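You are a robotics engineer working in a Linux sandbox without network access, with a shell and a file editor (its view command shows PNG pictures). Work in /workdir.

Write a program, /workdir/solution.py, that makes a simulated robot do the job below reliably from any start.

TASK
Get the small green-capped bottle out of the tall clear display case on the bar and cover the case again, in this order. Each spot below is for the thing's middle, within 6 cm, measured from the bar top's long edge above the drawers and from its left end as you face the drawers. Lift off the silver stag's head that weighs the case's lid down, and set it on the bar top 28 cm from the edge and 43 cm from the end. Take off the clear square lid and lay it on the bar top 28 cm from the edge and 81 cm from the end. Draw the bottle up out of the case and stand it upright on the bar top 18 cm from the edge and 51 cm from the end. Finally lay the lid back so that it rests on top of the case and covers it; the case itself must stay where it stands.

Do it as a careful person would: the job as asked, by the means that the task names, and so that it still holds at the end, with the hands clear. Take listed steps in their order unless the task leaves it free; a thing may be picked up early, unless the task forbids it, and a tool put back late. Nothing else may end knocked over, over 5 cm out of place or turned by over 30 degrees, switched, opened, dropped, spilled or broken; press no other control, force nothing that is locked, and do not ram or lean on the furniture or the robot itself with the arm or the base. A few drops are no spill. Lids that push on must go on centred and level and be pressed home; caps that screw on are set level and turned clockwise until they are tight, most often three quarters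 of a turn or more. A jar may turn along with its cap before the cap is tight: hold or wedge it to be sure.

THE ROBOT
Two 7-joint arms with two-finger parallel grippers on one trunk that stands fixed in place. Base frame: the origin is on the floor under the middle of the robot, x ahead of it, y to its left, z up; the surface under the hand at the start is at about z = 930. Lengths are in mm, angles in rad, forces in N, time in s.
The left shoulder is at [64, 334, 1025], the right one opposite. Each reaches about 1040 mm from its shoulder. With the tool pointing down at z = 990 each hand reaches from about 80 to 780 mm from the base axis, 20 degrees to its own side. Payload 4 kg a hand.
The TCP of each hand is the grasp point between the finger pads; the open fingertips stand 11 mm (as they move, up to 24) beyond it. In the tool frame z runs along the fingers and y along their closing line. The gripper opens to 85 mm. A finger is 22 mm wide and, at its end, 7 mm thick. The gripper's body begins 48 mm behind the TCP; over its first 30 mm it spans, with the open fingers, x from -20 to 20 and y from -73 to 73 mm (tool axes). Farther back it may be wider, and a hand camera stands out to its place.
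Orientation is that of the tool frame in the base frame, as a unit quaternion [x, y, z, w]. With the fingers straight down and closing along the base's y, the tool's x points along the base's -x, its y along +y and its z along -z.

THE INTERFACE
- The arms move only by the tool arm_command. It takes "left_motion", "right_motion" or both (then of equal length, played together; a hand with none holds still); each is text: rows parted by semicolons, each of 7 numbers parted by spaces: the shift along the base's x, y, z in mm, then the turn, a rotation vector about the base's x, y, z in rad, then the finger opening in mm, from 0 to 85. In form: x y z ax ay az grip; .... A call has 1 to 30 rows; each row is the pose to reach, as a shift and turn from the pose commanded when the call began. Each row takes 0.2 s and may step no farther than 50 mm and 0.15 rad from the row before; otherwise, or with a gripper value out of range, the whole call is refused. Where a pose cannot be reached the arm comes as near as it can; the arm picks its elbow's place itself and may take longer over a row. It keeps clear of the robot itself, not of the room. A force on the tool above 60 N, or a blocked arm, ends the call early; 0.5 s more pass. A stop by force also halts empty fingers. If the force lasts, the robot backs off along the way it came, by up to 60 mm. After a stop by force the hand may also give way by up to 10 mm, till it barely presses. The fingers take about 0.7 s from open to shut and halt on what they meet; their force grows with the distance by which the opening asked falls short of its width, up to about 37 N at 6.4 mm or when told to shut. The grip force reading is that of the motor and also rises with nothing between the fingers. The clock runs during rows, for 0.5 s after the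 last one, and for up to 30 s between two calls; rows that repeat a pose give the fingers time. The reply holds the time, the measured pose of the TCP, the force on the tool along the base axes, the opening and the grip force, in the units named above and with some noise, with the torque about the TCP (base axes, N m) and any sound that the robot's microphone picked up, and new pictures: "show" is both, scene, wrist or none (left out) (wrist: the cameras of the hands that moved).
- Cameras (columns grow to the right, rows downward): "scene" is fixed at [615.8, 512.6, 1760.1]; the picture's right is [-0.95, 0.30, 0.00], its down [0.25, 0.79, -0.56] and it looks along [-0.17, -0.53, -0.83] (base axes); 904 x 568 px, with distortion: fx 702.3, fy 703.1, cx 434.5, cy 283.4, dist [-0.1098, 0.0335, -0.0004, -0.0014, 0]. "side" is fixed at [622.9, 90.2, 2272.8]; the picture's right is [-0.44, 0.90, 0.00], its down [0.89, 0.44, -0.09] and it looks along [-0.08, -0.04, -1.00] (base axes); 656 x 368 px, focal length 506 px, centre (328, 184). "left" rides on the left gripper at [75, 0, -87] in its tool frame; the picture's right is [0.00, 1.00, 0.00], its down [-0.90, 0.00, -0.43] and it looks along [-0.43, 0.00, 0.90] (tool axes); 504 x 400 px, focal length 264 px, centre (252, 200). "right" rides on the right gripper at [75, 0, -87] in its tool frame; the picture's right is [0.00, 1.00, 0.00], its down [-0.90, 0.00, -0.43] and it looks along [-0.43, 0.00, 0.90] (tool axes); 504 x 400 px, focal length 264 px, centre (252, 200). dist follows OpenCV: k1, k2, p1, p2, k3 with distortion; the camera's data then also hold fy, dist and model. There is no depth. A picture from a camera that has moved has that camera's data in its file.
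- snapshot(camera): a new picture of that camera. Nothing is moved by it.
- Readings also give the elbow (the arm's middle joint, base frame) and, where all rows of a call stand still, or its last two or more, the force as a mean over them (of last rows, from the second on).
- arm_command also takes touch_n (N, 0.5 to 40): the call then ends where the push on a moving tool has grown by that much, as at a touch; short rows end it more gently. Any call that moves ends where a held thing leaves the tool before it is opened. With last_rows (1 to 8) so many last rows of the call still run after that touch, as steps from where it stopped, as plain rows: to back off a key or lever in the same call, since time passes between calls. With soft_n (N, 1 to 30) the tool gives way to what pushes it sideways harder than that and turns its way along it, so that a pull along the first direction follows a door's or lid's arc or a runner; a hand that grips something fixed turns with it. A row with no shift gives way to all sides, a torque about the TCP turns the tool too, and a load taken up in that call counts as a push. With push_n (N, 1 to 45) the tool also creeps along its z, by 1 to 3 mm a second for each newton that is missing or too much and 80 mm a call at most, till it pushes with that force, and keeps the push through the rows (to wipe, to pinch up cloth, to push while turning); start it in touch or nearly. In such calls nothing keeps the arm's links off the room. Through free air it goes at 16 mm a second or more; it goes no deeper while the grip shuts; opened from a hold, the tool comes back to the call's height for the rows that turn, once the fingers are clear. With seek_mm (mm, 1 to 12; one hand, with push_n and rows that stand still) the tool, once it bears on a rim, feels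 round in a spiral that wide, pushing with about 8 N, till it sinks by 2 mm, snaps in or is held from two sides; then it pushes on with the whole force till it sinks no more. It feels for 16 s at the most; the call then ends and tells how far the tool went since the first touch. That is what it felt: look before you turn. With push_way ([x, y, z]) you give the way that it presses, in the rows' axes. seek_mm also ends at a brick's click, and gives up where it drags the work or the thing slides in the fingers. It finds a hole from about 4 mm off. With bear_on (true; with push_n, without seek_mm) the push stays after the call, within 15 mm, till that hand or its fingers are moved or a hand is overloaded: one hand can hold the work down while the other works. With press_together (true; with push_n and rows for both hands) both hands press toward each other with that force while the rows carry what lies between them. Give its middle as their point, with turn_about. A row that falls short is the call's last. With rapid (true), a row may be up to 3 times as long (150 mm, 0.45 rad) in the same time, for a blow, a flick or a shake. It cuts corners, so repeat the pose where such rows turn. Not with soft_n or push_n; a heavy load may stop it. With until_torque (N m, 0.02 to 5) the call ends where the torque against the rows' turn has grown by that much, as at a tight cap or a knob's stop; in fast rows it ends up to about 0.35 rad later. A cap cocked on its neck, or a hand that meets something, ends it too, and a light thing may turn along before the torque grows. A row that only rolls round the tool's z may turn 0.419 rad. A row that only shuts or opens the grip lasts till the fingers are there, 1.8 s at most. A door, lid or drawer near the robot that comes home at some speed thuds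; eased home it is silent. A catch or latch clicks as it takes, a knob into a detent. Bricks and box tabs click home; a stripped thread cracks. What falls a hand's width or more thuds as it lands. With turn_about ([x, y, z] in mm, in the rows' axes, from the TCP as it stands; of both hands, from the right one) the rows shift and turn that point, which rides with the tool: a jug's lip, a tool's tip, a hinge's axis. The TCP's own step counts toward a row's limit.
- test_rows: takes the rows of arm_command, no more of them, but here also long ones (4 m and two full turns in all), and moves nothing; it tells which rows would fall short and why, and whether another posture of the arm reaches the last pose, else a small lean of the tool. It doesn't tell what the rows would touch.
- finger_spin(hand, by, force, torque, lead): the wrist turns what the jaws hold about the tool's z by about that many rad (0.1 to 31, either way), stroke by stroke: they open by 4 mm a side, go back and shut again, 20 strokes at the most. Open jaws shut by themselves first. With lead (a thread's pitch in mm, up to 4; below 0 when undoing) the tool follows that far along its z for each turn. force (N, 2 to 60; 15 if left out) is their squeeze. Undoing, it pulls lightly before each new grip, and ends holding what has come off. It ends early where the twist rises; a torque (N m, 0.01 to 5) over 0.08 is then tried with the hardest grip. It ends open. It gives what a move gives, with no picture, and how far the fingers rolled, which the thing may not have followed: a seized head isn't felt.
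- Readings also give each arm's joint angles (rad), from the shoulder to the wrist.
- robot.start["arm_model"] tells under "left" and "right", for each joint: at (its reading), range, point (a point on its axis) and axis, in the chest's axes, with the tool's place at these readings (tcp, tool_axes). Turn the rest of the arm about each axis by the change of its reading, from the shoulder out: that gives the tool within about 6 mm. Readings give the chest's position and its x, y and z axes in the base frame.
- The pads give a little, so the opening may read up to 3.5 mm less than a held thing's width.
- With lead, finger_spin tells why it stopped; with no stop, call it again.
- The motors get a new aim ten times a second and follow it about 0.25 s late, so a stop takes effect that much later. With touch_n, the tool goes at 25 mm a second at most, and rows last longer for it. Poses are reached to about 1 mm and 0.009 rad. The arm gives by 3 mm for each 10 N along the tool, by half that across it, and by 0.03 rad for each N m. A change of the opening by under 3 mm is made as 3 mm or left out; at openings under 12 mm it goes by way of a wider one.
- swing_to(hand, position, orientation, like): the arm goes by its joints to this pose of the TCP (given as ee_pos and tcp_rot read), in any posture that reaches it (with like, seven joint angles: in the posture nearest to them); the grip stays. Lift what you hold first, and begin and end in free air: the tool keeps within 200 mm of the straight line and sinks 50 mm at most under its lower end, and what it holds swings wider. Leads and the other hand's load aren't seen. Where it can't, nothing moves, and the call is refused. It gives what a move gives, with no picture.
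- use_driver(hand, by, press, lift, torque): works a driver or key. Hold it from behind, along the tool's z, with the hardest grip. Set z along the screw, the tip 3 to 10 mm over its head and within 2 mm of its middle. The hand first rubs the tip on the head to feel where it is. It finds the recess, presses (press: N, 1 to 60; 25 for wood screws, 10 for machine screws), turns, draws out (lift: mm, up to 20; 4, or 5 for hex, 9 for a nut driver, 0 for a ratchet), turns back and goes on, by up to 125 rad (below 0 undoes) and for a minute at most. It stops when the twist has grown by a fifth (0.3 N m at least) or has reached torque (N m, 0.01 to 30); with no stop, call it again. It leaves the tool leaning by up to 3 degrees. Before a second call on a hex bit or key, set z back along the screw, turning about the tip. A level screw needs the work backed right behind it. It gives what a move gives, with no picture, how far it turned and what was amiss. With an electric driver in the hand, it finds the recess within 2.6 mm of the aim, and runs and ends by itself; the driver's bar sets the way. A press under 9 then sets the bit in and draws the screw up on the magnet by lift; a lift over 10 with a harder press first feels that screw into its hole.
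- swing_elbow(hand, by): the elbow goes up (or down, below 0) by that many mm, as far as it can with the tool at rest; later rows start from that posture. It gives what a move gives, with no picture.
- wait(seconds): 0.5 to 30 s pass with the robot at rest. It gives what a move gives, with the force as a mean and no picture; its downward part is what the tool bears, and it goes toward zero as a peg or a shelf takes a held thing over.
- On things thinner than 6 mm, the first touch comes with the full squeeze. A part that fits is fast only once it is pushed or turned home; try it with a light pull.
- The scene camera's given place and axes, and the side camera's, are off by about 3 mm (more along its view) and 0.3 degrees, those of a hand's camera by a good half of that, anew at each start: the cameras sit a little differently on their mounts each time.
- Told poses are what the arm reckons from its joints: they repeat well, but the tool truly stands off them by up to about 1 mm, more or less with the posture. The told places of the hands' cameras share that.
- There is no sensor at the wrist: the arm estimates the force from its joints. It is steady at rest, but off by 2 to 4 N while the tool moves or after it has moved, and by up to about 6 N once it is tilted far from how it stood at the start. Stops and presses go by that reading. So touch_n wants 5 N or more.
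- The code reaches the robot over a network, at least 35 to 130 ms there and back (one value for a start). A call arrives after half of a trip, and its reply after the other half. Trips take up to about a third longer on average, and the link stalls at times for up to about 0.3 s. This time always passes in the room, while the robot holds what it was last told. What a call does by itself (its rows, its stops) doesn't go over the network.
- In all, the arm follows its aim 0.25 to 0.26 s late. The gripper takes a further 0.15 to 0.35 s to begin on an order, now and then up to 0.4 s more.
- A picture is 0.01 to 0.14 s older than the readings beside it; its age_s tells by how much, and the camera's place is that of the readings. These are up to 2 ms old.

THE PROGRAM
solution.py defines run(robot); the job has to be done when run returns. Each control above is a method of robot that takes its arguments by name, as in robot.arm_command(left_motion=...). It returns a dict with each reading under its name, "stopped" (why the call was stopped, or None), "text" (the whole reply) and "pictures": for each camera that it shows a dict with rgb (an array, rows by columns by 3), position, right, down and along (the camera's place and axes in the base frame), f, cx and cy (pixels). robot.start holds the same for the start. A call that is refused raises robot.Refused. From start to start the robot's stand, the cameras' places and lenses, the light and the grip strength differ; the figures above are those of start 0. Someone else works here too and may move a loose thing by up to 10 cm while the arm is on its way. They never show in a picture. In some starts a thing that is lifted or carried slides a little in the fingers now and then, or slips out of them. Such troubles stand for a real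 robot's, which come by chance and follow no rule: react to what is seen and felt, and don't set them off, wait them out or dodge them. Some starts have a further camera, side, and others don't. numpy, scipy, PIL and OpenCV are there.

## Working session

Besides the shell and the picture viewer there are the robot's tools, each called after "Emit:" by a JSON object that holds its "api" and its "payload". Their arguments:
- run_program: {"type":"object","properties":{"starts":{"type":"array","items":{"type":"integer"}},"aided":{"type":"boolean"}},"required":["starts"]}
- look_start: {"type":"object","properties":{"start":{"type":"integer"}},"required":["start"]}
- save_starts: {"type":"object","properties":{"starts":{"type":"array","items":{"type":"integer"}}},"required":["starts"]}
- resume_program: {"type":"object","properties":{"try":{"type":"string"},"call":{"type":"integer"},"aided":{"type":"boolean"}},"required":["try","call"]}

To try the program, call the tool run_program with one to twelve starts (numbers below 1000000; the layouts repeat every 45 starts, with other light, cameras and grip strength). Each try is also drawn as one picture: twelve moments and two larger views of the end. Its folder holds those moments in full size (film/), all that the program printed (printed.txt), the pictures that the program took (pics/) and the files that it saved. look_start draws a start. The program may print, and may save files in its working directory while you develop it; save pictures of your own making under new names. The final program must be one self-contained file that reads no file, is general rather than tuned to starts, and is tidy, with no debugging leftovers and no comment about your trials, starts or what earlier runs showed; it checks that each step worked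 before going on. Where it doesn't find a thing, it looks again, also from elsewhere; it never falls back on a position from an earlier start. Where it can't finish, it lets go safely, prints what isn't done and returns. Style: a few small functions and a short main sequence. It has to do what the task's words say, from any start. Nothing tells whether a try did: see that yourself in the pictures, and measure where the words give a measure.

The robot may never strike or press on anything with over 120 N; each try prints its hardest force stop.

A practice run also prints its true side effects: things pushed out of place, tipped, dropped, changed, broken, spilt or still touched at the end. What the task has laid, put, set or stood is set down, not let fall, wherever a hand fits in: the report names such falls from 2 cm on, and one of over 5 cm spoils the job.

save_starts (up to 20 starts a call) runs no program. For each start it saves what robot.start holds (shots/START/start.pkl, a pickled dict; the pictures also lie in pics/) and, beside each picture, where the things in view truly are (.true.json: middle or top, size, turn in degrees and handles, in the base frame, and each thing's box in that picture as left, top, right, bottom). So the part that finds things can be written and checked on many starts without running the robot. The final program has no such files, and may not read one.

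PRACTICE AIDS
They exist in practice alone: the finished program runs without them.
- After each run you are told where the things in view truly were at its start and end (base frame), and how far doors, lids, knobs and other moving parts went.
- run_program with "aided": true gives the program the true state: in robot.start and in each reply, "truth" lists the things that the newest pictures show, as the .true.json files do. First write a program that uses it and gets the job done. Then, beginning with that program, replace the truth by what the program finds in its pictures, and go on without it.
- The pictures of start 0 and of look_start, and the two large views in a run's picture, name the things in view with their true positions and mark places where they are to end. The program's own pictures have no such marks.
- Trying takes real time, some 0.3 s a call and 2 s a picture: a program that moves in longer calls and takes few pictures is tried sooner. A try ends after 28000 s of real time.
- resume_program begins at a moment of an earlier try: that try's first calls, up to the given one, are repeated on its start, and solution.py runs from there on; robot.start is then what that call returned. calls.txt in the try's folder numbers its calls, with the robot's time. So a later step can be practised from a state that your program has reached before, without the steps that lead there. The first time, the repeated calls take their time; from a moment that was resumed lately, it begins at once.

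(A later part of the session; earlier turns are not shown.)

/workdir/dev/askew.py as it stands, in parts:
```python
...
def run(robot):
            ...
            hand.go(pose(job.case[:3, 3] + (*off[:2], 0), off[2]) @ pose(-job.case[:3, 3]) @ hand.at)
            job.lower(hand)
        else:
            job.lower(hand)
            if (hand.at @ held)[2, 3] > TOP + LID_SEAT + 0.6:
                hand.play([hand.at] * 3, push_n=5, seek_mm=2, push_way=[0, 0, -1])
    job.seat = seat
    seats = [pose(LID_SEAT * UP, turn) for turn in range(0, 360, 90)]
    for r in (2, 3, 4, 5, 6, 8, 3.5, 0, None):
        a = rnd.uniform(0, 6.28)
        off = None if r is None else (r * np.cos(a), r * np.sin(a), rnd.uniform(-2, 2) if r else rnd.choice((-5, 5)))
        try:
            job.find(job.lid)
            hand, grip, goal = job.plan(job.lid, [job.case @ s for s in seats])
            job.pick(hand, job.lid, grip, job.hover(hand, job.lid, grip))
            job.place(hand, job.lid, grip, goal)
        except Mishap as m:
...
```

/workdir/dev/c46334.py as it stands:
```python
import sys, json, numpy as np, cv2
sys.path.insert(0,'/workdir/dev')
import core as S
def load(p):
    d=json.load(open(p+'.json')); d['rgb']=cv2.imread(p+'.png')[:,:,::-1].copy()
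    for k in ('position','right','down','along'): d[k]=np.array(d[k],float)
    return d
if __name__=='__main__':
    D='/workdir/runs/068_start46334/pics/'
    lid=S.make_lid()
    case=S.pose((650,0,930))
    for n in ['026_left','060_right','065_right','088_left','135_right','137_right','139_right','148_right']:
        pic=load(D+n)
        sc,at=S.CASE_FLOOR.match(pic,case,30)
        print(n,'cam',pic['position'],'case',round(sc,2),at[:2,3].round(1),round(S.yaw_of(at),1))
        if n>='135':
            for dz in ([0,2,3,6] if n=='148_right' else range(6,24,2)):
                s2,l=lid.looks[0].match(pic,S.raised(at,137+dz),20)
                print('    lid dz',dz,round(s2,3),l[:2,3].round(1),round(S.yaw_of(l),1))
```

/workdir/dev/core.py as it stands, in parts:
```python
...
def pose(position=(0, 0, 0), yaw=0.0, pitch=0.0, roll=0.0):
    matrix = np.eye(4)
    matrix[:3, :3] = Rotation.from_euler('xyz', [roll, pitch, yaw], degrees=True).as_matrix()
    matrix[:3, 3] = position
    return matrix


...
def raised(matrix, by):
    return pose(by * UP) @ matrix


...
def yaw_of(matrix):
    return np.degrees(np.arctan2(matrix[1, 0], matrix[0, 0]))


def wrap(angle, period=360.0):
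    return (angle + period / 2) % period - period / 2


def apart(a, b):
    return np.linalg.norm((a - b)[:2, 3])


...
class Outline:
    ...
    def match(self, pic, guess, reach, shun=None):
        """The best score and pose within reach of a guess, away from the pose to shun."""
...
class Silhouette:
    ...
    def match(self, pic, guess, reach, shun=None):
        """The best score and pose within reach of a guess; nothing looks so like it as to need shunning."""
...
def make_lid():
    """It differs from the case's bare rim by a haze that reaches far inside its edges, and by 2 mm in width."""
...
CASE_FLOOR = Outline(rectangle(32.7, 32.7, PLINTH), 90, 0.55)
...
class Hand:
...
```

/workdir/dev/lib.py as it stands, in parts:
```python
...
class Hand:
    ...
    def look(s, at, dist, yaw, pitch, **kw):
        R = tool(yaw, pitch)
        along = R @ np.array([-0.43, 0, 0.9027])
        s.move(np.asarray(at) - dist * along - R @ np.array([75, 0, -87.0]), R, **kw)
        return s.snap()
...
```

Emit:
{"api": "run_program", "payload": {"starts": [0,1,2,3,46334,6], "aided": true}}

```text
start 0: the program ran to its end; ended at 412 s after 341 calls; force stops 0; side effects: none; picture: runs/070_start0/film.png
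truly, at the start (base frame, mm): stag head pourer middle [652.0, 49.0, 1099.0], turned 0.0 degrees; bar top top [748.0, 50.0, 930.0], turned -90.0 degrees; display case lid middle [650.0, 50.0, 1070.0], turned 0.0 degrees; clear display case middle [650.0, 50.0, 1000.0], turned 0.0 degrees
truly, at the end (base frame, mm): stag head pourer middle [654.0, 233.0, 956.0], turned 0.0 degrees; bar top top [748.0, 50.0, 930.0], turned -90.0 degrees; display case lid middle [635.0, 57.0, 1073.0], turned -24.0 degrees; green-capped bottle middle [551.0, 154.0, 976.0], turned -90.0 degrees; clear display case middle [634.0, 57.0, 1000.0], turned -29.0 degrees; green bottle cap middle [551.0, 154.0, 1023.0], turned -90.0 degrees; ice cube middle [911.0, 103.0, 1020.0], turned -155.0 degrees; ice cube middle [931.0, 112.0, 1035.0], turned -52.0 degrees; ice cube middle [940.0, 93.0, 1019.0], turned -63.0 degrees; mixing glass middle [931.0, 113.0, 1005.0], turned -90.0 degrees
truly, parts that move: top left bar cupboard drawer slides from 0 (shut) to 455 (open) mm: 0 at the start, 0 to 0 on the way, 0 at the end; second left bar cupboard drawer slides from 0 (shut) to 455 (open) mm: 0 at the start, 0 to 0 on the way, 0 at the end; gift box lid turns from 0 (shut) to 170 (open) degrees: -0 at the start, -0 to -0 on the way, -0 at the end

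start 1: the program ran to its end; ended at 626 s after 527 calls; force stops 0; side effects: none; picture: runs/070_start1/film.png
truly, at the start (base frame, mm): stag head pourer middle [602.0, -1.0, 1099.0], turned 0.0 degrees; bar top top [697.0, 0.0, 930.0], turned -90.0 degrees; display case lid middle [600.0, 0.0, 1070.0], turned 0.0 degrees; clear display case middle [600.0, 0.0, 1000.0], turned 0.0 degrees
truly, at the end (base frame, mm): stag head pourer middle [605.0, 182.0, 956.0], turned 63.0 degrees; bar top top [697.0, 0.0, 930.0], turned -90.0 degrees; display case lid middle [610.0, 9.0, 1070.0], turned 1.0 degrees; green-capped bottle middle [505.0, 104.0, 976.0], turned -88.0 degrees; clear display case middle [610.0, 9.0, 1000.0], turned 0.0 degrees; green bottle cap middle [505.0, 104.0, 1023.0], turned -88.0 degrees; ice cube middle [861.0, 53.0, 1020.0], turned -155.0 degrees; ice cube middle [881.0, 62.0, 1035.0], turned -52.0 degrees; ice cube middle [890.0, 43.0, 1019.0], turned -63.0 degrees; mixing glass middle [881.0, 63.0, 1005.0], turned -90.0 degrees; julep strainer middle [929.0, -195.0, 941.0], turned -94.0 degrees; bar spoon middle [918.0, -136.0, 938.0], turned 174.0 degrees
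truly, parts that move: top left bar cupboard drawer slides from 0 (shut) to 455 (open) mm: 0 at the start, 0 to 0 on the way, 0 at the end; right bar cupboard drawer slides from 0 (shut) to 455 (open) mm: 0 at the start, 0 to 0 on the way, 0 at the end; second left bar cupboard drawer slides from 0 (shut) to 455 (open) mm: 0 at the start, 0 to 0 on the way, 0 at the end
stag's head: it slipped out of the fingers
stag's head: the fingers did not get hold of it

start 2: the program ran to its end; ended at 408 s after 359 calls; force stops 0; side effects: none; picture: runs/070_start2/film.png
truly, at the start (base frame, mm): stag head pourer middle [602.0, -51.0, 1099.0], turned 0.0 degrees; bar top top [697.0, -50.0, 930.0], turned -90.0 degrees; display case lid middle [600.0, -50.0, 1070.0], turned 0.0 degrees; clear display case middle [600.0, -50.0, 1000.0], turned 0.0 degrees
truly, at the end (base frame, mm): stag head pourer middle [601.0, 130.0, 956.0], turned 0.0 degrees; bar top top [697.0, -50.0, 930.0], turned -90.0 degrees; display case lid middle [595.0, -41.0, 1073.0], turned -25.0 degrees; green-capped bottle middle [501.0, 50.0, 976.0], turned -90.0 degrees; clear display case middle [595.0, -40.0, 1000.0], turned -30.0 degrees; green bottle cap middle [501.0, 50.0, 1023.0], turned -90.0 degrees; ice cube middle [861.0, 3.0, 1020.0], turned -155.0 degrees; ice cube middle [881.0, 12.0, 1035.0], turned -52.0 degrees; ice cube middle [890.0, -7.0, 1019.0], turned -63.0 degrees; mixing glass middle [881.0, 13.0, 1005.0], turned -90.0 degrees
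truly, parts that move: right bar cupboard drawer slides from 0 (shut) to 455 (open) mm: 0 at the start, 0 to 0 on the way, 0 at the end; top left bar cupboard drawer slides from 0 (shut) to 455 (open) mm: 0 at the start, 0 to 0 on the way, 0 at the end; second left bar cupboard drawer slides from 0 (shut) to 455 (open) mm: 0 at the start, 0 to 0 on the way, 0 at the end; gift box lid turns from 0 (shut) to 170 (open) degrees: -0 at the start, -0 to -0 on the way, -0 at the end

start 3: the program ran to its end; ended at 416 s after 349 calls; force stops 0; side effects: none; picture: runs/070_start3/film.png
truly, at the start (base frame, mm): stag head pourer middle [552.0, -1.0, 1099.0], turned 0.0 degrees; bar top top [647.0, 0.0, 930.0], turned -90.0 degrees; display case lid middle [550.0, 0.0, 1070.0], turned 0.0 degrees; clear display case middle [550.0, 0.0, 1000.0], turned 0.0 degrees
truly, at the end (base frame, mm): stag head pourer middle [549.0, 182.0, 956.0], turned -2.0 degrees; bar top top [647.0, 0.0, 930.0], turned -90.0 degrees; display case lid middle [553.0, 8.0, 1070.0], turned -4.0 degrees; green-capped bottle middle [450.0, 104.0, 976.0], turned -90.0 degrees; clear display case middle [552.0, 9.0, 1000.0], turned -4.0 degrees; green bottle cap middle [450.0, 104.0, 1023.0], turned -90.0 degrees; ice cube middle [811.0, 53.0, 1020.0], turned -155.0 degrees; ice cube middle [831.0, 62.0, 1035.0], turned -52.0 degrees; ice cube middle [840.0, 43.0, 1019.0], turned -63.0 degrees; mixing glass middle [831.0, 63.0, 1005.0], turned -90.0 degrees
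truly, parts that move: gift box lid turns from 0 (shut) to 170 (open) degrees: -0 at the start, -0 to -0 on the way, -0 at the end

start 46334: the program ran to its end; ended at 392 s after 318 calls; force stops 0; side effects: display case tipped; display case was pushed out of place; picture: runs/070_start46334/film.png
truly, at the start (base frame, mm): stag head pourer middle [652.0, -1.0, 1099.0], turned 0.0 degrees; bar top top [747.0, 0.0, 930.0], turned -90.0 degrees; display case lid middle [650.0, 0.0, 1070.0], turned 0.0 degrees; clear display case middle [650.0, 0.0, 1000.0], turned 0.0 degrees
truly, at the end (base frame, mm): stag head pourer middle [649.0, 183.0, 957.0], turned -2.0 degrees; bar top top [747.0, 0.0, 930.0], turned -90.0 degrees; display case lid middle [748.0, -88.0, 933.0], turned -87.0 degrees; green-capped bottle middle [550.0, 101.0, 976.0], turned -90.0 degrees; clear display case middle [655.0, 94.0, 991.0], turned -5.0 degrees; green bottle cap middle [550.0, 101.0, 1023.0], turned -90.0 degrees; ice cube middle [931.0, 62.0, 1035.0], turned -52.0 degrees; mixing glass middle [931.0, 63.0, 1005.0], turned -90.0 degrees; julep strainer middle [979.0, -195.0, 941.0], turned -94.0 degrees; bar spoon middle [968.0, -136.0, 938.0], turned 174.0 degrees
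truly, parts that move: top left bar cupboard drawer slides from 0 (shut) to 455 (open) mm: 0 at the start, 0 to 0 on the way, 0 at the end; second left bar cupboard drawer slides from 0 (shut) to 455 (open) mm: 0 at the start, 0 to 0 on the way, 0 at the end; atomiser button slides from 0 (shut) to 4 (open) mm: -0 at the start, -0 to -0 on the way, -0 at the end; gift box lid turns from 0 (shut) to 170 (open) degrees: -0 at the start, -0 to -0 on the way, -0 at the end
mishap it is not where it was
mishap it met nothing to rest on

start 6: the program ran to its end; ended at 585 s after 458 calls; force stops 0; side effects: none; picture: runs/070_start6/film.png
truly, at the start (base frame, mm): stag head pourer middle [602.0, -1.0, 1099.0], turned 0.0 degrees; bar top top [697.0, 0.0, 930.0], turned -90.0 degrees; display case lid middle [600.0, 0.0, 1070.0], turned 0.0 degrees; clear display case middle [600.0, 0.0, 1000.0], turned 0.0 degrees
truly, at the end (base frame, mm): stag head pourer middle [602.0, 178.0, 956.0], turned 42.0 degrees; bar top top [697.0, 0.0, 930.0], turned -90.0 degrees; display case lid middle [598.0, -4.0, 1073.0], turned 9.0 degrees; green-capped bottle middle [500.0, 103.0, 976.0], turned -90.0 degrees; clear display case middle [598.0, -5.0, 1000.0], turned 4.0 degrees; green bottle cap middle [500.0, 103.0, 1023.0], turned -90.0 degrees; ice cube middle [861.0, 53.0, 1020.0], turned -155.0 degrees; ice cube middle [881.0, 62.0, 1035.0], turned -52.0 degrees; ice cube middle [890.0, 43.0, 1019.0], turned -63.0 degrees; mixing glass middle [881.0, 63.0, 1005.0], turned -90.0 degrees; julep strainer middle [929.0, -195.0, 941.0], turned -94.0 degrees; bar spoon middle [918.0, -136.0, 938.0], turned 174.0 degrees
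truly, parts that move: top left bar cupboard drawer slides from 0 (shut) to 455 (open) mm: 0 at the start, 0 to 0 on the way, 0 at the end; right bar cupboard drawer slides from 0 (shut) to 455 (open) mm: 0 at the start, 0 to 0 on the way, 0 at the end; second left bar cupboard drawer slides from 0 (shut) to 455 (open) mm: 0 at the start, 0 to 0 on the way, 0 at the end; gift box lid turns from 0 (shut) to 170 (open) degrees: -0 at the start, -0 to -0 on the way, -0 at the end
stag's head: it slipped out of the fingers
stag's head: it is not where it was
stag's head: it slipped out of the fingers
mishap the fingers did not get hold of it
```

```bash
cd /workdir; cp dev/core.py solution.py; cat > dev/askew_ev.py <<'EOF'
import sys,glob,pickle,numpy as np
sys.path.insert(0,'/workdir/dev')
import core as S
np.set_printoptions(precision=1,suppress=True,linewidth=200)
lid=S.make_lid(); look=lid.looks[0]
for f in sorted(glob.glob('/workdir/runs/070_*/askew.pkl')):
    print(f)
    for d in pickle.load(open(f,'rb')):
        T=d['truth']
        if 'clear display case' not in T or 'display case lid' not in T: print('  none'); continue
        c,l=T['clear display case'],T['display case lid']
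        sc,case=S.CASE_FLOOR.match(d['pic'],d['case'],30)
        out=''
        for dz in (0,3,6):
            s,at=look.match(d['pic'],S.raised(case,137+dz),20)
            out+=' | %.2f d%.1f y%4.1f'%(s,S.apart(at,case),S.wrap(S.yaw_of(at)-S.yaw_of(case),90))
        print('  off',np.array(d['off']) if d['off'] is not None else None,'case',np.array(c['centre'][:2]),'y%.0f'%c['yaw'],'lid rel',np.subtract(l['centre'],c['centre'])-(0,0,70),'y%.0f t%.0f'%(S.wrap(l['yaw']-c['yaw'],90),l['tilt']),out)
EOF
python dev/askew_ev.py
```

```text
/workdir/runs/070_start0/askew.pkl
  off [ 2.  -0.4  0.5] case [650.  50.] y0 lid rel [ 3. -1.  3.] y1 t0  | 0.92 d2.8 y 1.1 | 0.94 d3.1 y 1.3 | 0.93 d3.1 y 1.2
  off [ 3.   0.5 -0.2] case [650.  50.] y0 lid rel [3. 1. 2.] y0 t3  | 0.93 d3.3 y 0.4 | 0.94 d3.3 y 0.3 | 0.92 d3.4 y 0.0
  off [ 4.  -0.3 -0.6] case [651.  52.] y1 lid rel [4. 0. 2.] y0 t3  | 0.91 d3.6 y 0.1 | 0.93 d3.8 y-0.1 | 0.91 d4.1 y-0.1
  off [-1.   4.9 -0.8] case [651.  52.] y1 lid rel [-1.  6.  2.] y0 t3  | 0.94 d5.1 y-0.4 | 0.92 d5.5 y 0.4 | 0.88 d5.5 y 0.7
  off [-3.5 -4.9 -0.8] case [651.  52.] y1 lid rel [-4. -4.  3.] y-2 t0  | 0.88 d5.9 y-1.3 | 0.91 d5.5 y-1.0 | 0.90 d5.4 y-0.6
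  off [ 0.5 -8.  -0.7] case [651.  52.] y1 lid rel [ 0. -8.  2.] y-1 t3  | 0.91 d8.7 y 0.6 | 0.92 d8.6 y 0.6 | 0.89 d8.7 y 0.2
  off [-3.4  0.7  1.5] case [650.  52.] y0 lid rel [-3.  1.  3.] y1 t0  | 0.92 d3.2 y 0.5 | 0.94 d3.5 y 0.5 | 0.93 d3.5 y 0.7
  off [-0.  0.  5.] case [650.  54.] y0 lid rel [1. 0. 3.] y6 t0  | 0.92 d0.9 y 4.9 | 0.94 d0.9 y 6.1 | 0.93 d0.9 y 6.0
  off None case [634.  57.] y-29 lid rel [1. 0. 3.] y5 t0  | 0.92 d1.9 y 3.2 | 0.93 d1.9 y 2.9 | 0.93 d1.7 y 3.3
/workdir/runs/070_start1/askew.pkl
  off [ 1.  -1.7  0.9] case [605.   1.] y0 lid rel [ 2. -1.  3.] y0 t0  | 0.94 d2.5 y-0.4 | 0.94 d2.3 y-0.1 | 0.92 d2.4 y-0.2
  off [ 3.  -0.3  1.2] case [606.   1.] y0 lid rel [3. 0. 2.] y1 t3  | 0.93 d3.4 y 1.2 | 0.93 d3.4 y 1.5 | 0.90 d3.3 y 1.4
  off [ 3.1 -2.5 -1.4] case [606.   0.] y-1 lid rel [ 3. -1.  2.] y-1 t3  | 0.93 d3.0 y-0.9 | 0.93 d2.7 y-1.0 | 0.87 d2.5 y-0.7
  off [-1.4 -4.8 -0.2] case [606.   0.] y-1 lid rel [-1. -4.  2.] y0 t3  | 0.92 d3.6 y 0.4 | 0.91 d3.5 y 0.7 | 0.86 d3.3 y 0.6
  off [-3.1  5.1  0.9] case [606.  -1.] y-2 lid rel [-4.  6.  3.] y1 t0  | 0.91 d6.0 y 0.6 | 0.92 d5.9 y 0.6 | 0.89 d5.7 y 1.2
  off [ 2.5  7.6 -1.9] case [605.   1.] y-2 lid rel [1. 7. 2.] y-1 t3  | 0.95 d6.9 y-0.3 | 0.94 d6.7 y-0.2 | 0.89 d6.8 y-0.5
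  off [-3.  -1.7  1.8] case [603.   1.] y-2 lid rel [0. 0. 0.] y1 t0  | 0.94 d0.4 y 0.5 | 0.92 d0.6 y 1.1 | 0.81 d0.7 y 1.2
  off [ 0.  0. -5.] case [603.   1.] y-2 lid rel [1. 0. 3.] y-5 t0  | 0.93 d0.8 y-5.6 | 0.94 d1.0 y-5.3 | 0.92 d1.2 y-5.1
  off None case [610.   9.] y0 lid rel [0. 0. 0.] y1 t0  | 0.95 d0.6 y-0.3 | 0.93 d0.6 y-0.2 | 0.86 d0.4 y-0.1
/workdir/runs/070_start2/askew.pkl
  off [ 1.   1.7 -0.5] case [600. -51.] y0 lid rel [2. 3. 3.] y0 t0  | 0.89 d2.6 y 0.0 | 0.93 d2.9 y 0.7 | 0.93 d2.8 y 0.8
  off [ 2.6 -1.4 -0.8] case [600. -51.] y0 lid rel [4. 0. 2.] y-1 t3  | 0.88 d0.7 y-0.3 | 0.92 d3.9 y-1.3 | 0.92 d3.9 y-1.0
  off [-4.   0.2 -0.9] case [601. -51.] y-1 lid rel [-4.  0.  2.] y0 t3  | 0.86 d4.5 y-1.6 | 0.90 d4.2 y-1.3 | 0.90 d4.4 y-1.0
  off [-2.  -4.6 -1.1] case [601. -52.] y-1 lid rel [-3. -4.  3.] y-1 t0  | 0.86 d6.5 y-0.7 | 0.90 d6.6 y-0.8 | 0.89 d6.4 y-0.6
  off [ 2.4  5.5 -0.3] case [601. -51.] y-1 lid rel [1. 6. 2.] y0 t3  | 0.93 d6.6 y-0.4 | 0.94 d6.4 y-0.5 | 0.94 d6.3 y-0.2
  off [ 5.9 -5.4  0.5] case [602. -51.] y-2 lid rel [ 4. -5.  3.] y0 t0  | 0.85 d5.4 y-0.2 | 0.86 d6.9 y-0.2 | 0.88 d6.7 y 0.2
  off [-1.4  3.2 -1.5] case [602. -51.] y-2 lid rel [-1.  4.  3.] y-4 t0  | 0.88 d3.3 y-3.2 | 0.92 d3.4 y-3.0 | 0.92 d3.6 y-3.3
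  off [0. 0. 5.] case [601. -51.] y-2 lid rel [0. 1. 3.] y5 t0  | 0.88 d0.2 y 5.3 | 0.92 d0.3 y 5.6 | 0.93 d0.5 y 6.1
  off None case [595. -40.] y-30 lid rel [ 0. -1.  3.] y5 t0  | 0.86 d1.3 y 4.6 | 0.90 d1.2 y 4.3 | 0.92 d0.9 y 4.9
/workdir/runs/070_start3/askew.pkl
  off [ 1.8  0.8 -1.6] case [550.   1.] y0 lid rel [2. 1. 3.] y-2 t0  | 0.90 d0.5 y-1.6 | 0.89 d2.5 y-2.9 | 0.94 d2.4 y-3.2
  off [-1.9 -2.3  0.4] case [551.   6.] y0 lid rel [-4.  0.  2.] y-1 t3  | 0.90 d0.9 y 0.3 | 0.90 d3.2 y-0.3 | 0.94 d3.3 y-0.4
  off [-0.8 -3.9 -2. ] case [550.   6.] y0 lid rel [ 1. -4.  2.] y0 t3  | 0.90 d4.9 y 1.4 | 0.93 d4.8 y 2.0 | 0.93 d5.0 y 2.4
  off [ 5.  -0.6 -1.3] case [550.   6.] y0 lid rel [7. 0. 3.] y-3 t0  | 0.87 d7.1 y-2.8 | 0.93 d7.3 y-2.8 | 0.94 d7.6 y-2.7
  off [ 0.1 -6.  -1.6] case [550.   7.] y-1 lid rel [ 3. -6.  3.] y0 t0  | 0.91 d6.8 y-0.8 | 0.90 d7.0 y-1.0 | 0.94 d6.7 y-0.8
  off [-7.9  1.  -1.5] case [553.   7.] y-2 lid rel [-10.   6.   3.] y-2 t0  | 0.84 d7.6 y-0.1 | 0.88 d10.1 y-2.6 | 0.91 d10.4 y-3.2
  off [ 2.7  2.2 -0.8] case [553.   7.] y-2 lid rel [7. 5. 3.] y-1 t0  | 0.88 d7.3 y-0.9 | 0.91 d9.3 y-0.6 | 0.95 d9.4 y-0.5
  off [-0.  0.  5.] case [553.   7.] y-2 lid rel [-1.  4.  2.] y4 t3  | 0.87 d5.1 y 1.1 | 0.91 d4.0 y 3.9 | 0.94 d4.3 y 3.6
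  off None case [552.   9.] y-4 lid rel [ 1. -1.  0.] y0 t0  | 0.95 d1.2 y 0.1 | 0.95 d0.8 y-0.0 | 0.95 d1.3 y 0.8
/workdir/runs/070_start46334/askew.pkl
  off [-1.3 -2.7  1.2] case [650.   0.] y0 lid rel [-1. -3.  3.] y1 t0  | 0.85 d1.1 y 0.8 | 0.89 d3.3 y 1.7 | 0.92 d3.0 y 2.2
  off [ 0.1  4.  -0.7] case [650.  -2.] y0 lid rel [0. 4. 2.] y-2 t3  | 0.89 d3.8 y-2.1 | 0.91 d3.8 y-2.1 | 0.92 d4.1 y-1.4
  off [-1.1  4.9 -0. ] case [650.  -2.] y0 lid rel [-1.  6.  3.] y0 t0  | 0.89 d5.9 y 0.4 | 0.92 d6.1 y-0.1 | 0.93 d6.1 y 1.1
  off [5.4 2.6 1.7] case [650.  -2.] y0 lid rel [6. 0. 3.] y2 t0  | 0.82 d1.6 y 3.3 | 0.86 d5.4 y 3.4 | 0.88 d5.6 y 3.9
  off [ 7.4  3.  -1.9] case [650.  -2.] y-1 lid rel [8. 5. 3.] y-2 t0  | 0.83 d9.0 y-3.3 | 0.89 d9.2 y-3.0 | 0.91 d9.4 y-3.5
  off [-3.3  1.2 -1. ] case [650.  -2.] y-1 lid rel [-3.  1.  2.] y0 t3  | 0.86 d2.9 y-0.8 | 0.92 d3.0 y-1.1 | 0.93 d3.0 y-0.9
  off [0. 0. 5.] case [650.  -2.] y0 lid rel [0. 0. 3.] y4 t0  | 0.89 d0.1 y 5.0 | 0.93 d0.3 y 5.3 | 0.94 d0.4 y 5.1
/workdir/runs/070_start6/askew.pkl
  off [ 1.7 -1.1  1.2] case [600. -11.] y0 lid rel [-1.  0.  0.] y1 t0  | 0.96 d0.2 y 1.0 | 0.96 d0.5 y 0.5 | 0.95 d0.5 y 0.2
  off [ 2.8  1.  -0. ] case [600.  -8.] y1 lid rel [4. 0. 2.] y0 t3  | 0.92 d2.8 y-0.2 | 0.96 d2.8 y 0.2 | 0.96 d3.2 y 0.3
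  off [3.2 2.4 1. ] case [600.  -7.] y1 lid rel [1. 3. 3.] y1 t0  | 0.90 d1.1 y 0.3 | 0.92 d2.3 y 2.0 | 0.94 d2.4 y 2.2
  off [ 3.1  3.9 -1.6] case [600.  -7.] y1 lid rel [3. 5. 3.] y0 t0  | 0.88 d4.3 y 0.3 | 0.93 d5.4 y 0.3 | 0.94 d5.6 y 0.6
  off [-1.7  5.8  1.9] case [601.  -7.] y2 lid rel [-1.  6.  2.] y1 t3  | 0.94 d5.6 y 0.7 | 0.95 d5.6 y 1.2 | 0.94 d5.7 y 1.1
  off [-3.9  7.  -0.7] case [600.  -6.] y3 lid rel [-4.  7.  3.] y-1 t0  | 0.88 d6.4 y 0.3 | 0.92 d7.2 y-0.5 | 0.95 d7.4 y-0.3
  off [-3.4 -0.8  1.6] case [597.  -6.] y3 lid rel [-4.  0.  2.] y1 t3  | 0.90 d3.7 y 1.2 | 0.94 d3.5 y 1.0 | 0.95 d3.6 y 1.2
  off [0. 0. 5.] case [598.  -5.] y4 lid rel [0. 0. 3.] y5 t0  | 0.92 d0.7 y 4.3 | 0.95 d0.9 y 4.2 | 0.96 d1.3 y 3.9
```

View /workdir/runs/070_start46334/film.png

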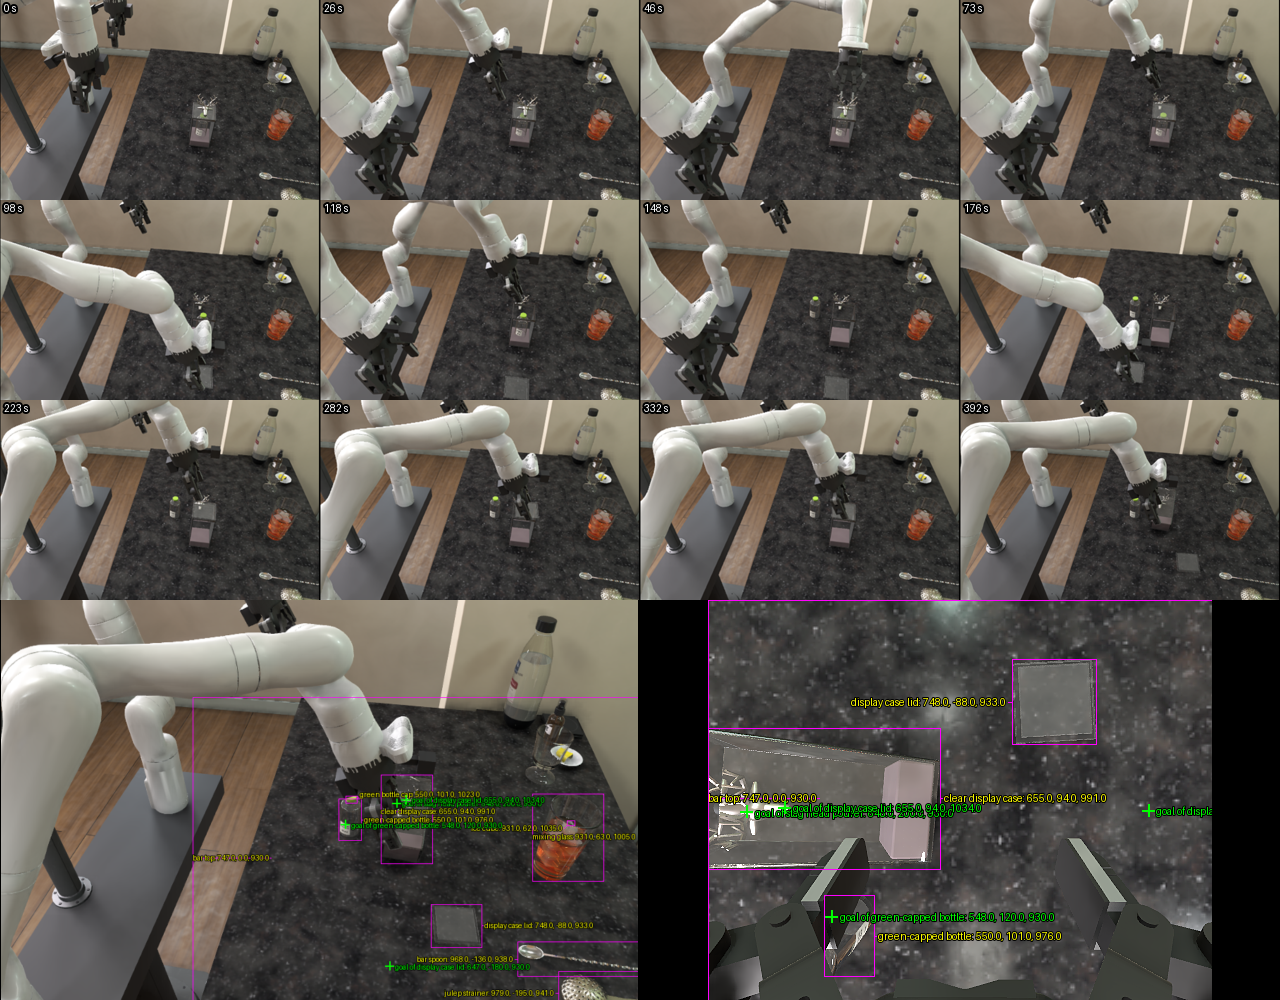

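```bash
cd /workdir; cat > dev/casetrace.py <<'EOF'

# ======== dev: report every call in which the case truly moves
import inspect as _inspect
np.set_printoptions(precision=1, suppress=True, linewidth=200)
_C = dict(last=None, n=0)
_play = Hand.play
def _traced(self, poses, **options):
    try:
        return _play(self, poses, **options)
    finally:
        T = {t['name']: t for t in self.reply.get('truth', []) if 'centre' in t}
        c, l = T.get('clear display case'), T.get('display case lid')
        if c:
            now = np.r_[c['centre'], c['yaw'], c['tilt']]
            if _C['last'] is not None and np.abs(now - _C['last']).max() >= 2:
                where = '<'.join(f.function for f in _inspect.stack()[1:5] if f.function not in ('follow', 'bring', 'run', '<lambda>', 'set_on_bar'))
                print('  t%.0f' % self.reply['time'], where, 'seek' * ('seek_mm' in options), 'moved', now - _C['last'], 'w%.1f' % self.width,
                      'lid rel', l and np.subtract(l['centre'], c['centre']) - (0, 0, 70), l and 'y%.0f t%.0f' % (wrap(l['yaw'] - c['yaw'], 90), l['tilt']))
            _C['last'] = now
Hand.play = _traced
EOF
sed -e 's/for r in (2, 3, 4, 5, 6, 8, 3.5, 0, None):/for r in (0, None, 0, None, 0, None):/' -e "s/^        try:$/        print('round', r)\n        try:/" dev/askew.py > dev/askew2.py
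cat dev/core.py dev/casetrace.py dev/askew2.py > solution.py
```

```text
(no output)
```

Emit:
{"api": "run_program", "payload": {"starts": [0,2,46334,491889], "aided": true}}

```text
start 0: the program crashed; ended at 369 s after 267 calls; force stops 0; side effects: none; picture: runs/071_start0/film.png
truly, at the start (base frame, mm): stag head pourer middle [652.0, 49.0, 1099.0], turned 0.0 degrees; bar top top [748.0, 50.0, 930.0], turned -90.0 degrees; display case lid middle [650.0, 50.0, 1070.0], turned 0.0 degrees; clear display case middle [650.0, 50.0, 1000.0], turned 0.0 degrees
truly, at the end (base frame, mm): stag head pourer middle [650.0, 233.0, 956.0], turned 0.0 degrees; bar top top [748.0, 50.0, 930.0], turned -90.0 degrees; display case lid middle [645.0, 52.0, 1073.0], turned -23.0 degrees; green-capped bottle middle [551.0, 154.0, 976.0], turned -90.0 degrees; clear display case middle [645.0, 52.0, 1000.0], turned -28.0 degrees; green bottle cap middle [551.0, 154.0, 1023.0], turned -90.0 degrees; ice cube middle [911.0, 103.0, 1020.0], turned -155.0 degrees; ice cube middle [931.0, 112.0, 1035.0], turned -52.0 degrees; ice cube middle [940.0, 93.0, 1019.0], turned -63.0 degrees; mixing glass middle [931.0, 113.0, 1005.0], turned -90.0 degrees; julep strainer middle [979.0, -145.0, 941.0], turned -94.0 degrees; bar spoon middle [968.0, -86.0, 938.0], turned 174.0 degrees
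truly, parts that move: top left bar cupboard drawer slides from 0 (shut) to 455 (open) mm: 0 at the start, 0 to 0 on the way, 0 at the end; second left bar cupboard drawer slides from 0 (shut) to 455 (open) mm: 0 at the start, 0 to 0 on the way, 0 at the end; gift box lid turns from 0 (shut) to 170 (open) degrees: -0 at the start, -0 to -0 on the way, -0 at the end; right bar cupboard drawer slides from 0 (shut) to 455 (open) mm: 0 at the start, 0 to 0 on the way, 0 at the end
round 0
round None
round 0
round None
  t248 convey<place<<module>  moved [ 0.  1. 11.  0.  0.] w74.0 lid rel [0. 0. 3.] y5 t0
  t250 go<convey<place  moved [ 1. -1. 16.  0.  0.] w74.0 lid rel [-1.  0.  3.] y5 t0
  t250 go<convey<place  moved [-1. -1.  1. -5.  0.] w74.0 lid rel [0. 0. 3.] y5 t0
  t252 feel<convey<place  moved [  1.   1. -13.   0.   0.] w74.0 lid rel [0. 0. 3.] y5 t0
  t253 go<align<seat  moved [ 0.  0. -1. -5.  0.] w74.0 lid rel [0. 0. 3.] y5 t1
  t254 go<align<seat  moved [-2.  0.  1. -5.  0.] w74.0 lid rel [0. 0. 3.] y5 t0
  t256 go<align<seat  moved [-1.  0. -1. -4.  0.] w74.0 lid rel [0. 0. 3.] y5 t0
  t257 go<align<seat  moved [-1. -1.  1. -5.  0.] w74.0 lid rel [0. 1. 3.] y6 t0
  t259 go<align<seat  moved [-2.  1.  0. -4.  0.] w74.0 lid rel [0. 1. 3.] y5 t0
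  t263 feel<lower<seat<place  moved [  0.   0. -15.   0.   0.] w74.0 lid rel [0. 0. 3.] y5 t0
round 0
Traceback (most recent call last):
  File "solution.py", line 856, in run
    job.find(job.lid)
    ~~~~~~~~^^^^^^^^^
  File "solution.py", line 608, in find
    raise Unfinished(f'the {thing.name} was not found')
<run_path>.Unfinished: the lid was not found

start 2: the program ran to its end; ended at 300 s after 263 calls; force stops 0; side effects: none; picture: runs/071_start2/film.png
truly, at the start (base frame, mm): stag head pourer middle [602.0, -51.0, 1099.0], turned 0.0 degrees; bar top top [697.0, -50.0, 930.0], turned -90.0 degrees; display case lid middle [600.0, -50.0, 1070.0], turned 0.0 degrees; clear display case middle [600.0, -50.0, 1000.0], turned 0.0 degrees
truly, at the end (base frame, mm): stag head pourer middle [599.0, 130.0, 956.0], turned 1.0 degrees; bar top top [697.0, -50.0, 930.0], turned -90.0 degrees; display case lid middle [603.0, -50.0, 1073.0], turned -22.0 degrees; green-capped bottle middle [500.0, 50.0, 976.0], turned -90.0 degrees; clear display case middle [604.0, -50.0, 1000.0], turned -18.0 degrees; green bottle cap middle [500.0, 50.0, 1023.0], turned -90.0 degrees; ice cube middle [861.0, 3.0, 1020.0], turned -155.0 degrees; ice cube middle [881.0, 12.0, 1035.0], turned -52.0 degrees; ice cube middle [890.0, -7.0, 1019.0], turned -63.0 degrees; mixing glass middle [881.0, 13.0, 1005.0], turned -90.0 degrees; julep strainer middle [929.0, -245.0, 941.0], turned -94.0 degrees; bar spoon middle [918.0, -186.0, 938.0], turned 174.0 degrees
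truly, parts that move: right bar cupboard drawer slides from 0 (shut) to 455 (open) mm: 0 at the start, 0 to 0 on the way, 0 at the end; top left bar cupboard drawer slides from 0 (shut) to 455 (open) mm: 0 at the start, 0 to 0 on the way, 0 at the end; second left bar cupboard drawer slides from 0 (shut) to 455 (open) mm: 0 at the start, 0 to 0 on the way, 0 at the end; gift box lid turns from 0 (shut) to 170 (open) degrees: -0 at the start, -0 to -0 on the way, -0 at the end
  t88 convey<place  moved [ 0. -2.  0.  0.  0.] w74.0 lid rel [ 0.  1. 10.] y0 t0
round 0
round None
  t183 convey<place<<module>  moved [ 3.  1.  0. -1.  0.] w73.6 lid rel [-2. -1.  3.] y5 t1
mishap it slipped out of the fingers
round 0
round None
  t226 convey<place<<module>  moved [ 0.  0. 11.  0.  0.] w74.0 lid rel [ 0. -1.  3.] y4 t0
  t226 go<convey<place  moved [ 0. -1. 15.  0.  0.] w74.0 lid rel [-1.  0.  3.] y4 t0
  t227 go<convey<place  moved [ 1.  1.  2. -5.  0.] w74.0 lid rel [0. 0. 3.] y4 t0
  t229 feel<convey<place  moved [  1.   0. -13.   0.   0.] w74.0 lid rel [0. 0. 3.] y4 t0
  t230 go<align<seat  moved [-2.  1.  0. -4.  0.] w74.0 lid rel [0. 0. 3.] y4 t0
  t231 go<align<seat  moved [-2.  2. -1. -4.  0.] w74.0 lid rel [ 0. -1.  3.] y4 t0
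  t233 go<align<seat  moved [-1.  1.  1. -3.  0.] w74.0 lid rel [0. 0. 3.] y4 t0
  t234 go<align<seat  moved [ 1.  0.  0. -3.  0.] w74.0 lid rel [-1.  0.  3.] y4 t0
  t235 go<align<seat  moved [-1.  2.  0. -3.  0.] w74.0 lid rel [0. 0. 3.] y4 t0
  t240 feel<lower<seat<place  moved [  0.  -1. -15.   0.   0.] w74.0 lid rel [0. 0. 3.] y4 t0
round 0
round None
  t281 fingers<pick<<module>  moved [-1. -2.  0.  0.  1.] w74.0 lid rel [0. 0. 3.] y-3 t1
  t282 convey<place<<module>  moved [ 0.  0. 11.  0. -1.] w74.0 lid rel [ 0. -1.  3.] y-3 t0
  t283 go<convey<place  moved [ 0.  0. 16.  0.  1.] w74.0 lid rel [0. 0. 3.] y-4 t1
  t284 go<convey<place  moved [2. 2. 1. 4. 0.] w74.0 lid rel [0. 0. 3.] y-4 t1
  t285 feel<convey<place  moved [  0.   0. -13.   0.  -1.] w74.0 lid rel [0. 0. 3.] y-4 t1
  t286 go<align<seat  moved [-2.  1.  0.  0.  0.] w74.0 lid rel [0. 0. 3.] y-4 t0
  t288 go<align<seat  moved [2. 0. 0. 0. 0.] w74.0 lid rel [0. 0. 3.] y-4 t0
  t295 feel<lower<seat<place  moved [  0.   0. -16.   0.  -1.] w74.0 lid rel [ 0. -1.  3.] y-4 t0

start 46334: the program ran to its end; ended at 322 s after 248 calls; force stops 0; side effects: none; picture: runs/071_start46334/film.png
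truly, at the start (base frame, mm): stag head pourer middle [652.0, -1.0, 1099.0], turned 0.0 degrees; bar top top [747.0, 0.0, 930.0], turned -90.0 degrees; display case lid middle [650.0, 0.0, 1070.0], turned 0.0 degrees; clear display case middle [650.0, 0.0, 1000.0], turned 0.0 degrees
truly, at the end (base frame, mm): stag head pourer middle [649.0, 178.0, 956.0], turned -2.0 degrees; bar top top [747.0, 0.0, 930.0], turned -90.0 degrees; display case lid middle [651.0, -4.0, 1073.0], turned 15.0 degrees; green-capped bottle middle [551.0, 101.0, 976.0], turned -90.0 degrees; clear display case middle [652.0, -4.0, 1000.0], turned 10.0 degrees; green bottle cap middle [551.0, 101.0, 1023.0], turned -90.0 degrees; ice cube middle [931.0, 62.0, 1035.0], turned -52.0 degrees; mixing glass middle [931.0, 63.0, 1005.0], turned -90.0 degrees; julep strainer middle [979.0, -195.0, 941.0], turned -94.0 degrees; bar spoon middle [968.0, -136.0, 938.0], turned 174.0 degrees
truly, parts that move: top left bar cupboard drawer slides from 0 (shut) to 455 (open) mm: 0 at the start, 0 to 0 on the way, 0 at the end; second left bar cupboard drawer slides from 0 (shut) to 455 (open) mm: 0 at the start, 0 to 0 on the way, 0 at the end; atomiser button slides from 0 (shut) to 4 (open) mm: -0 at the start, -0 to -0 on the way, -0 at the end; gift box lid turns from 0 (shut) to 170 (open) degrees: -0 at the start, -0 to -0 on the way, -0 at the end
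round 0
round None
  t199 convey<place<<module>  moved [ 0. -1. 10.  0.  0.] w74.1 lid rel [0. 0. 3.] y-5 t0
  t200 go<convey<place  moved [ 0.  1. 16.  0.  0.] w74.1 lid rel [0. 0. 3.] y-5 t0
  t201 go<convey<place  moved [1. 0. 2. 5. 1.] w74.1 lid rel [-1.  0.  3.] y-5 t0
  t202 feel<convey<place  moved [ -1.   0. -12.   0.  -1.] w74.1 lid rel [0. 0. 3.] y-6 t0
  t209 feel<lower<seat<place  moved [  1.   0. -15.   0.   0.] w74.1 lid rel [0. 1. 3.] y-5 t0
round 0
  t225 convey<place<<module>  moved [ 0. -1. 10.  0.  0.] w74.1 lid rel [0. 0. 3.] y-4 t0
  t226 go<convey<place  moved [-1.  0. 16.  0.  0.] w74.1 lid rel [0. 0. 3.] y-4 t0
  t227 go<convey<place  moved [1. 0. 1. 5. 0.] w74.1 lid rel [0. 0. 3.] y-5 t0
  t228 feel<convey<place  moved [  0.   0. -12.   0.   0.] w74.1 lid rel [0. 0. 4.] y-4 t0
  t232 go<seat<place  moved [0. 0. 1. 6. 0.] w74.1 lid rel [0. 0. 3.] y-5 t0
  t236 feel<lower<seat<place  moved [ -1.   1. -16.   0.   0.] w74.1 lid rel [0. 0. 3.] y-5 t0
round None
round 0
round None
  t309 convey<place<<module>  moved [ 0.  0. 11.  0.  0.] w74.1 lid rel [0. 0. 3.] y5 t0
  t310 go<convey<place  moved [-1.  0. 15.  0.  0.] w74.1 lid rel [ 0. -1.  3.] y5 t0
  t311 go<convey<place  moved [ 2. -1.  2. -5.  0.] w74.1 lid rel [0. 0. 3.] y6 t0
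  t312 feel<convey<place  moved [  0.   0. -12.   0.   0.] w74.1 lid rel [0. 0. 3.] y5 t0
  t317 feel<lower<seat<place  moved [  0.   0. -16.   0.   0.] w74.1 lid rel [-1.  0.  3.] y5 t0

start 491889: the program ran to its end; ended at 307 s after 264 calls; force stops 0; side effects: display case was pushed out of place; picture: runs/071_start491889/film.png
truly, at the start (base frame, mm): stag head pourer middle [602.0, -51.0, 1099.0], turned 0.0 degrees; bar top top [697.0, -50.0, 930.0], turned -90.0 degrees; display case lid middle [600.0, -50.0, 1070.0], turned 0.0 degrees; clear display case middle [600.0, -50.0, 1000.0], turned 0.0 degrees
truly, at the end (base frame, mm): stag head pourer middle [601.0, 125.0, 956.0], turned -1.0 degrees; bar top top [697.0, -50.0, 930.0], turned -90.0 degrees; display case lid middle [570.0, -41.0, 1073.0], turned -49.0 degrees; green-capped bottle middle [500.0, 51.0, 976.0], turned -90.0 degrees; clear display case middle [571.0, -41.0, 1000.0], turned -54.0 degrees; green bottle cap middle [500.0, 51.0, 1023.0], turned -90.0 degrees; ice cube middle [861.0, 3.0, 1020.0], turned -155.0 degrees; ice cube middle [881.0, 12.0, 1035.0], turned -52.0 degrees; ice cube middle [890.0, -7.0, 1019.0], turned -63.0 degrees; mixing glass middle [881.0, 13.0, 1005.0], turned -90.0 degrees
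truly, parts that move: right bar cupboard drawer slides from 0 (shut) to 455 (open) mm: 0 at the start, 0 to 0 on the way, 0 at the end; top left bar cupboard drawer slides from 0 (shut) to 455 (open) mm: 0 at the start, 0 to 0 on the way, 0 at the end; second left bar cupboard drawer slides from 0 (shut) to 455 (open) mm: 0 at the start, 0 to 0 on the way, 0 at the end; gift box lid turns from 0 (shut) to 170 (open) degrees: -0 at the start, -0 to -0 on the way, -0 at the end
round 0
mishap it is not where it was
round None
round 0
round None
  t230 convey<place<<module>  moved [ 0. -1. 10.  0.  0.] w73.9 lid rel [0. 0. 4.] y5 t0
  t231 go<convey<place  moved [-1.  1. 17.  0.  0.] w73.9 lid rel [1. 0. 3.] y5 t0
  t232 go<convey<place  moved [ 0. -1.  0. -5.  0.] w73.9 lid rel [1. 0. 3.] y5 t0
  t233 feel<convey<place  moved [ -1.   0. -12.   0.   0.] w73.9 lid rel [1. 0. 3.] y5 t0
  t235 go<align<seat  moved [-3.  0.  1. -5.  0.] w73.9 lid rel [1. 0. 3.] y5 t0
  t236 go<align<seat  moved [-4.  0. -1. -4.  0.] w73.9 lid rel [1. 0. 3.] y5 t0
  t237 go<align<seat  moved [-4.  2.  1. -4.  0.] w73.9 lid rel [0. 0. 3.] y5 t0
  t239 go<align<seat  moved [-3.  1.  0. -3.  0.] w73.9 lid rel [0. 0. 3.] y4 t0
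  t241 go<align<seat  moved [-3.  1. -1. -5.  0.] w73.9 lid rel [0. 0. 3.] y5 t0
  t245 feel<lower<seat<place  moved [  0.   0. -15.   0.   0.] w73.9 lid rel [ 0. -1.  3.] y5 t0
round 0
  t262 convey<place<<module>  moved [-2.  0.  0.  0.  0.] w73.9 lid rel [ 2.  0. 13.] y5 t0
round None
  t288 convey<place<<module>  moved [ 0.  0. 11.  0.  0.] w73.9 lid rel [0. 0. 3.] y5 t0
  t289 go<convey<place  moved [ 0.  1. 16.  0.  0.] w73.9 lid rel [-1.  0.  3.] y5 t0
  t290 go<convey<place  moved [-1. -1.  1. -5.  0.] w73.9 lid rel [0. 0. 3.] y5 t0
  t291 feel<convey<place  moved [  0.   1. -13.  -1.   0.] w73.9 lid rel [0. 0. 3.] y5 t0
  t292 go<align<seat  moved [-1.  1.  0. -5.  0.] w73.9 lid rel [-1.  0.  3.] y5 t0
  t294 go<align<seat  moved [-2.  1.  0. -4.  0.] w73.9 lid rel [-1.  1.  3.] y5 t0
  t295 go<align<seat  moved [-2.  1.  0. -5.  0.] w73.9 lid rel [0. 0. 3.] y5 t0
  t296 go<align<seat  moved [-1.  0.  0. -4.  0.] w73.9 lid rel [0. 1. 3.] y5 t0
  t298 go<align<seat  moved [-1.  2.  0. -5.  0.] w73.9 lid rel [-1.  0.  3.] y5 t0
  t302 feel<lower<seat<place  moved [ -1.  -1. -15.   0.   0.] w73.9 lid rel [0. 0. 3.] y5 t0
```

```bash
cd /workdir; cp dev/core.py solution.py; md5sum solution.py; ls runs/071_start0/pics | grep png | tail -32 | tr '\n' ' '; cat > dev/c071.py <<'EOF'
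import sys, glob, numpy as np, cv2
sys.path.insert(0,'/workdir/dev')
import core as S
from c46334 import load
np.set_printoptions(precision=1,suppress=True,linewidth=200)
look=S.make_lid().looks[0]
names=sorted(p[:-4] for p in glob.glob('/workdir/runs/071_start0/pics/*.png'))[-32:]
case=S.pose((645,52,930),-28)
ims=[]
for n in names:
    pic=load(n)
    if np.hypot(*(pic['position'][:2]-(645,52)))>120: continue
    sc,at=S.CASE_FLOOR.match(pic,case,30)
    out=''
    for dz in (0,3):
        s,l=look.match(pic,S.raised(at,137+dz),35); out+=' | %.2f %s y%.1f'%(s,l[:2,3],S.yaw_of(l))
    print(n.split('/')[-1],pic['position'],'case %.2f'%sc,at[:2,3],'%.1f'%S.yaw_of(at),out)
    ims.append(pic['rgb'][:,:,::-1])
cv2.imwrite('/workdir/dev/v_071.png',np.hstack(ims[-5:-2]))
EOF
python dev/c071.py
```

```text
6a0e34aa0e4c3fcbfc914424e3cce349  solution.py
156_right.png 166_right.png 168_right.png 175_right.png 176_right.png 179_right.png 183_right.png 193_right.png 201_right.png 202_right.png 205_right.png 209_right.png 219_right.png 221_right.png 223_right.png 225_right.png 227_right.png 233_right.png 238_left.png 248_left.png 252_left.png 257_left.png 260_left.png 266_left.png 271_left.png 275_left.png 281_left.png 290_left.png 293_left.png 296_left.png 302_left.png 305_left.png 156_right [ 661.3   50.1 1237. ] case 0.88 [650.6  51. ] -0.4  | 0.88 [652.1  50.2] y-4.3 | 0.87 [652.7  50.6] y-4.2
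166_right [ 681.9   52.3 1207.5] case 0.92 [650.9  51.4] -0.4  | 0.60 [650.5  52.2] y-0.4 | 0.60 [651.3  51.5] y-1.7
168_right [ 682.7   50.7 1207.4] case 0.92 [651.1  51.3] -0.4  | 0.57 [649.1  53.3] y-0.9 | 0.62 [651.4  48.5] y-0.5
175_right [ 654.3   49.6 1272.5] case 0.88 [650.9  51.5] -0.4  | 0.95 [651.6  51.3] y0.7 | 0.93 [651.6  51.1] y0.1
176_right [ 654.3   49.6 1272.4] case 0.88 [651.   51.4] -0.6  | 0.94 [651.7  51.3] y0.7 | 0.93 [651.6  51.1] y0.0
179_right [ 653.8   51.1 1272.9] case 0.88 [651.   51.5] -0.5  | 0.94 [651.7  51.6] y0.8 | 0.93 [651.6  51.2] y0.1
183_right [ 660.3   51.8 1236.5] case 0.88 [650.7  51.4] -0.6  | 0.87 [651.7  51.1] y-1.2 | 0.76 [651.9  51.4] y-0.4
193_right [ 681.7   50.6 1206.4] case 0.91 [651.3  51.5] -0.3  | 0.62 [651.3  49.2] y0.3 | 0.69 [652.4  49.4] y0.6
201_right [ 651.9   52.1 1272.9] case 0.88 [650.9  52.3] -0.4  | 0.93 [650.9  52.6] y5.0 | 0.94 [651.   52.6] y5.4
202_right [ 652.    52.  1272.8] case 0.88 [650.9  52.1] -0.2  | 0.93 [651.   52.6] y5.0 | 0.94 [651.   52.5] y5.4
205_right [ 652.5   50.5 1272.7] case 0.88 [650.6  51.7] -0.1  | 0.93 [650.8  52.3] y4.9 | 0.94 [650.8  52.4] y5.2
209_right [ 659.7   53.1 1236.5] case 0.88 [650.5  52.1] -0.5  | 0.90 [650.4  52.4] y5.0 | 0.89 [650.8  52.5] y5.1
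219_right [ 680.2   52.3 1207.4] case 0.72 [650.4  53.1] -5.1  | 0.63 [652.6  48.3] y-0.5 | 0.59 [654.6  50.3] y-4.4
221_right [ 681.1   50.7 1206.4] case 0.73 [649.8  52.7] -10.0  | 0.64 [654.8  55. ] y-9.8 | 0.59 [651.7  50. ] y-4.5
223_right [ 678.8   47.7 1207.3] case 0.69 [648.1  53.1] -14.9  | 0.64 [652.3  57.3] y-11.3 | 0.60 [651.7  56.7] y-12.7
225_right [ 677.3   45.1 1206.5] case 0.72 [647.3  53.4] -19.4  | 0.65 [651.6  57.1] y-15.7 | 0.63 [649.9  56. ] y-14.3
227_right [ 675.4   43.3 1207.4] case 0.68 [645.4  52.9] -23.8  | 0.68 [650.2  56.8] y-19.3 | 0.63 [650.6  56. ] y-20.7
233_right [ 664.8   44.  1210.5] case 0.84 [645.7  52.4] -28.2  | 0.78 [645.4  52.9] y-23.1 | 0.82 [645.5  52.5] y-23.3
```

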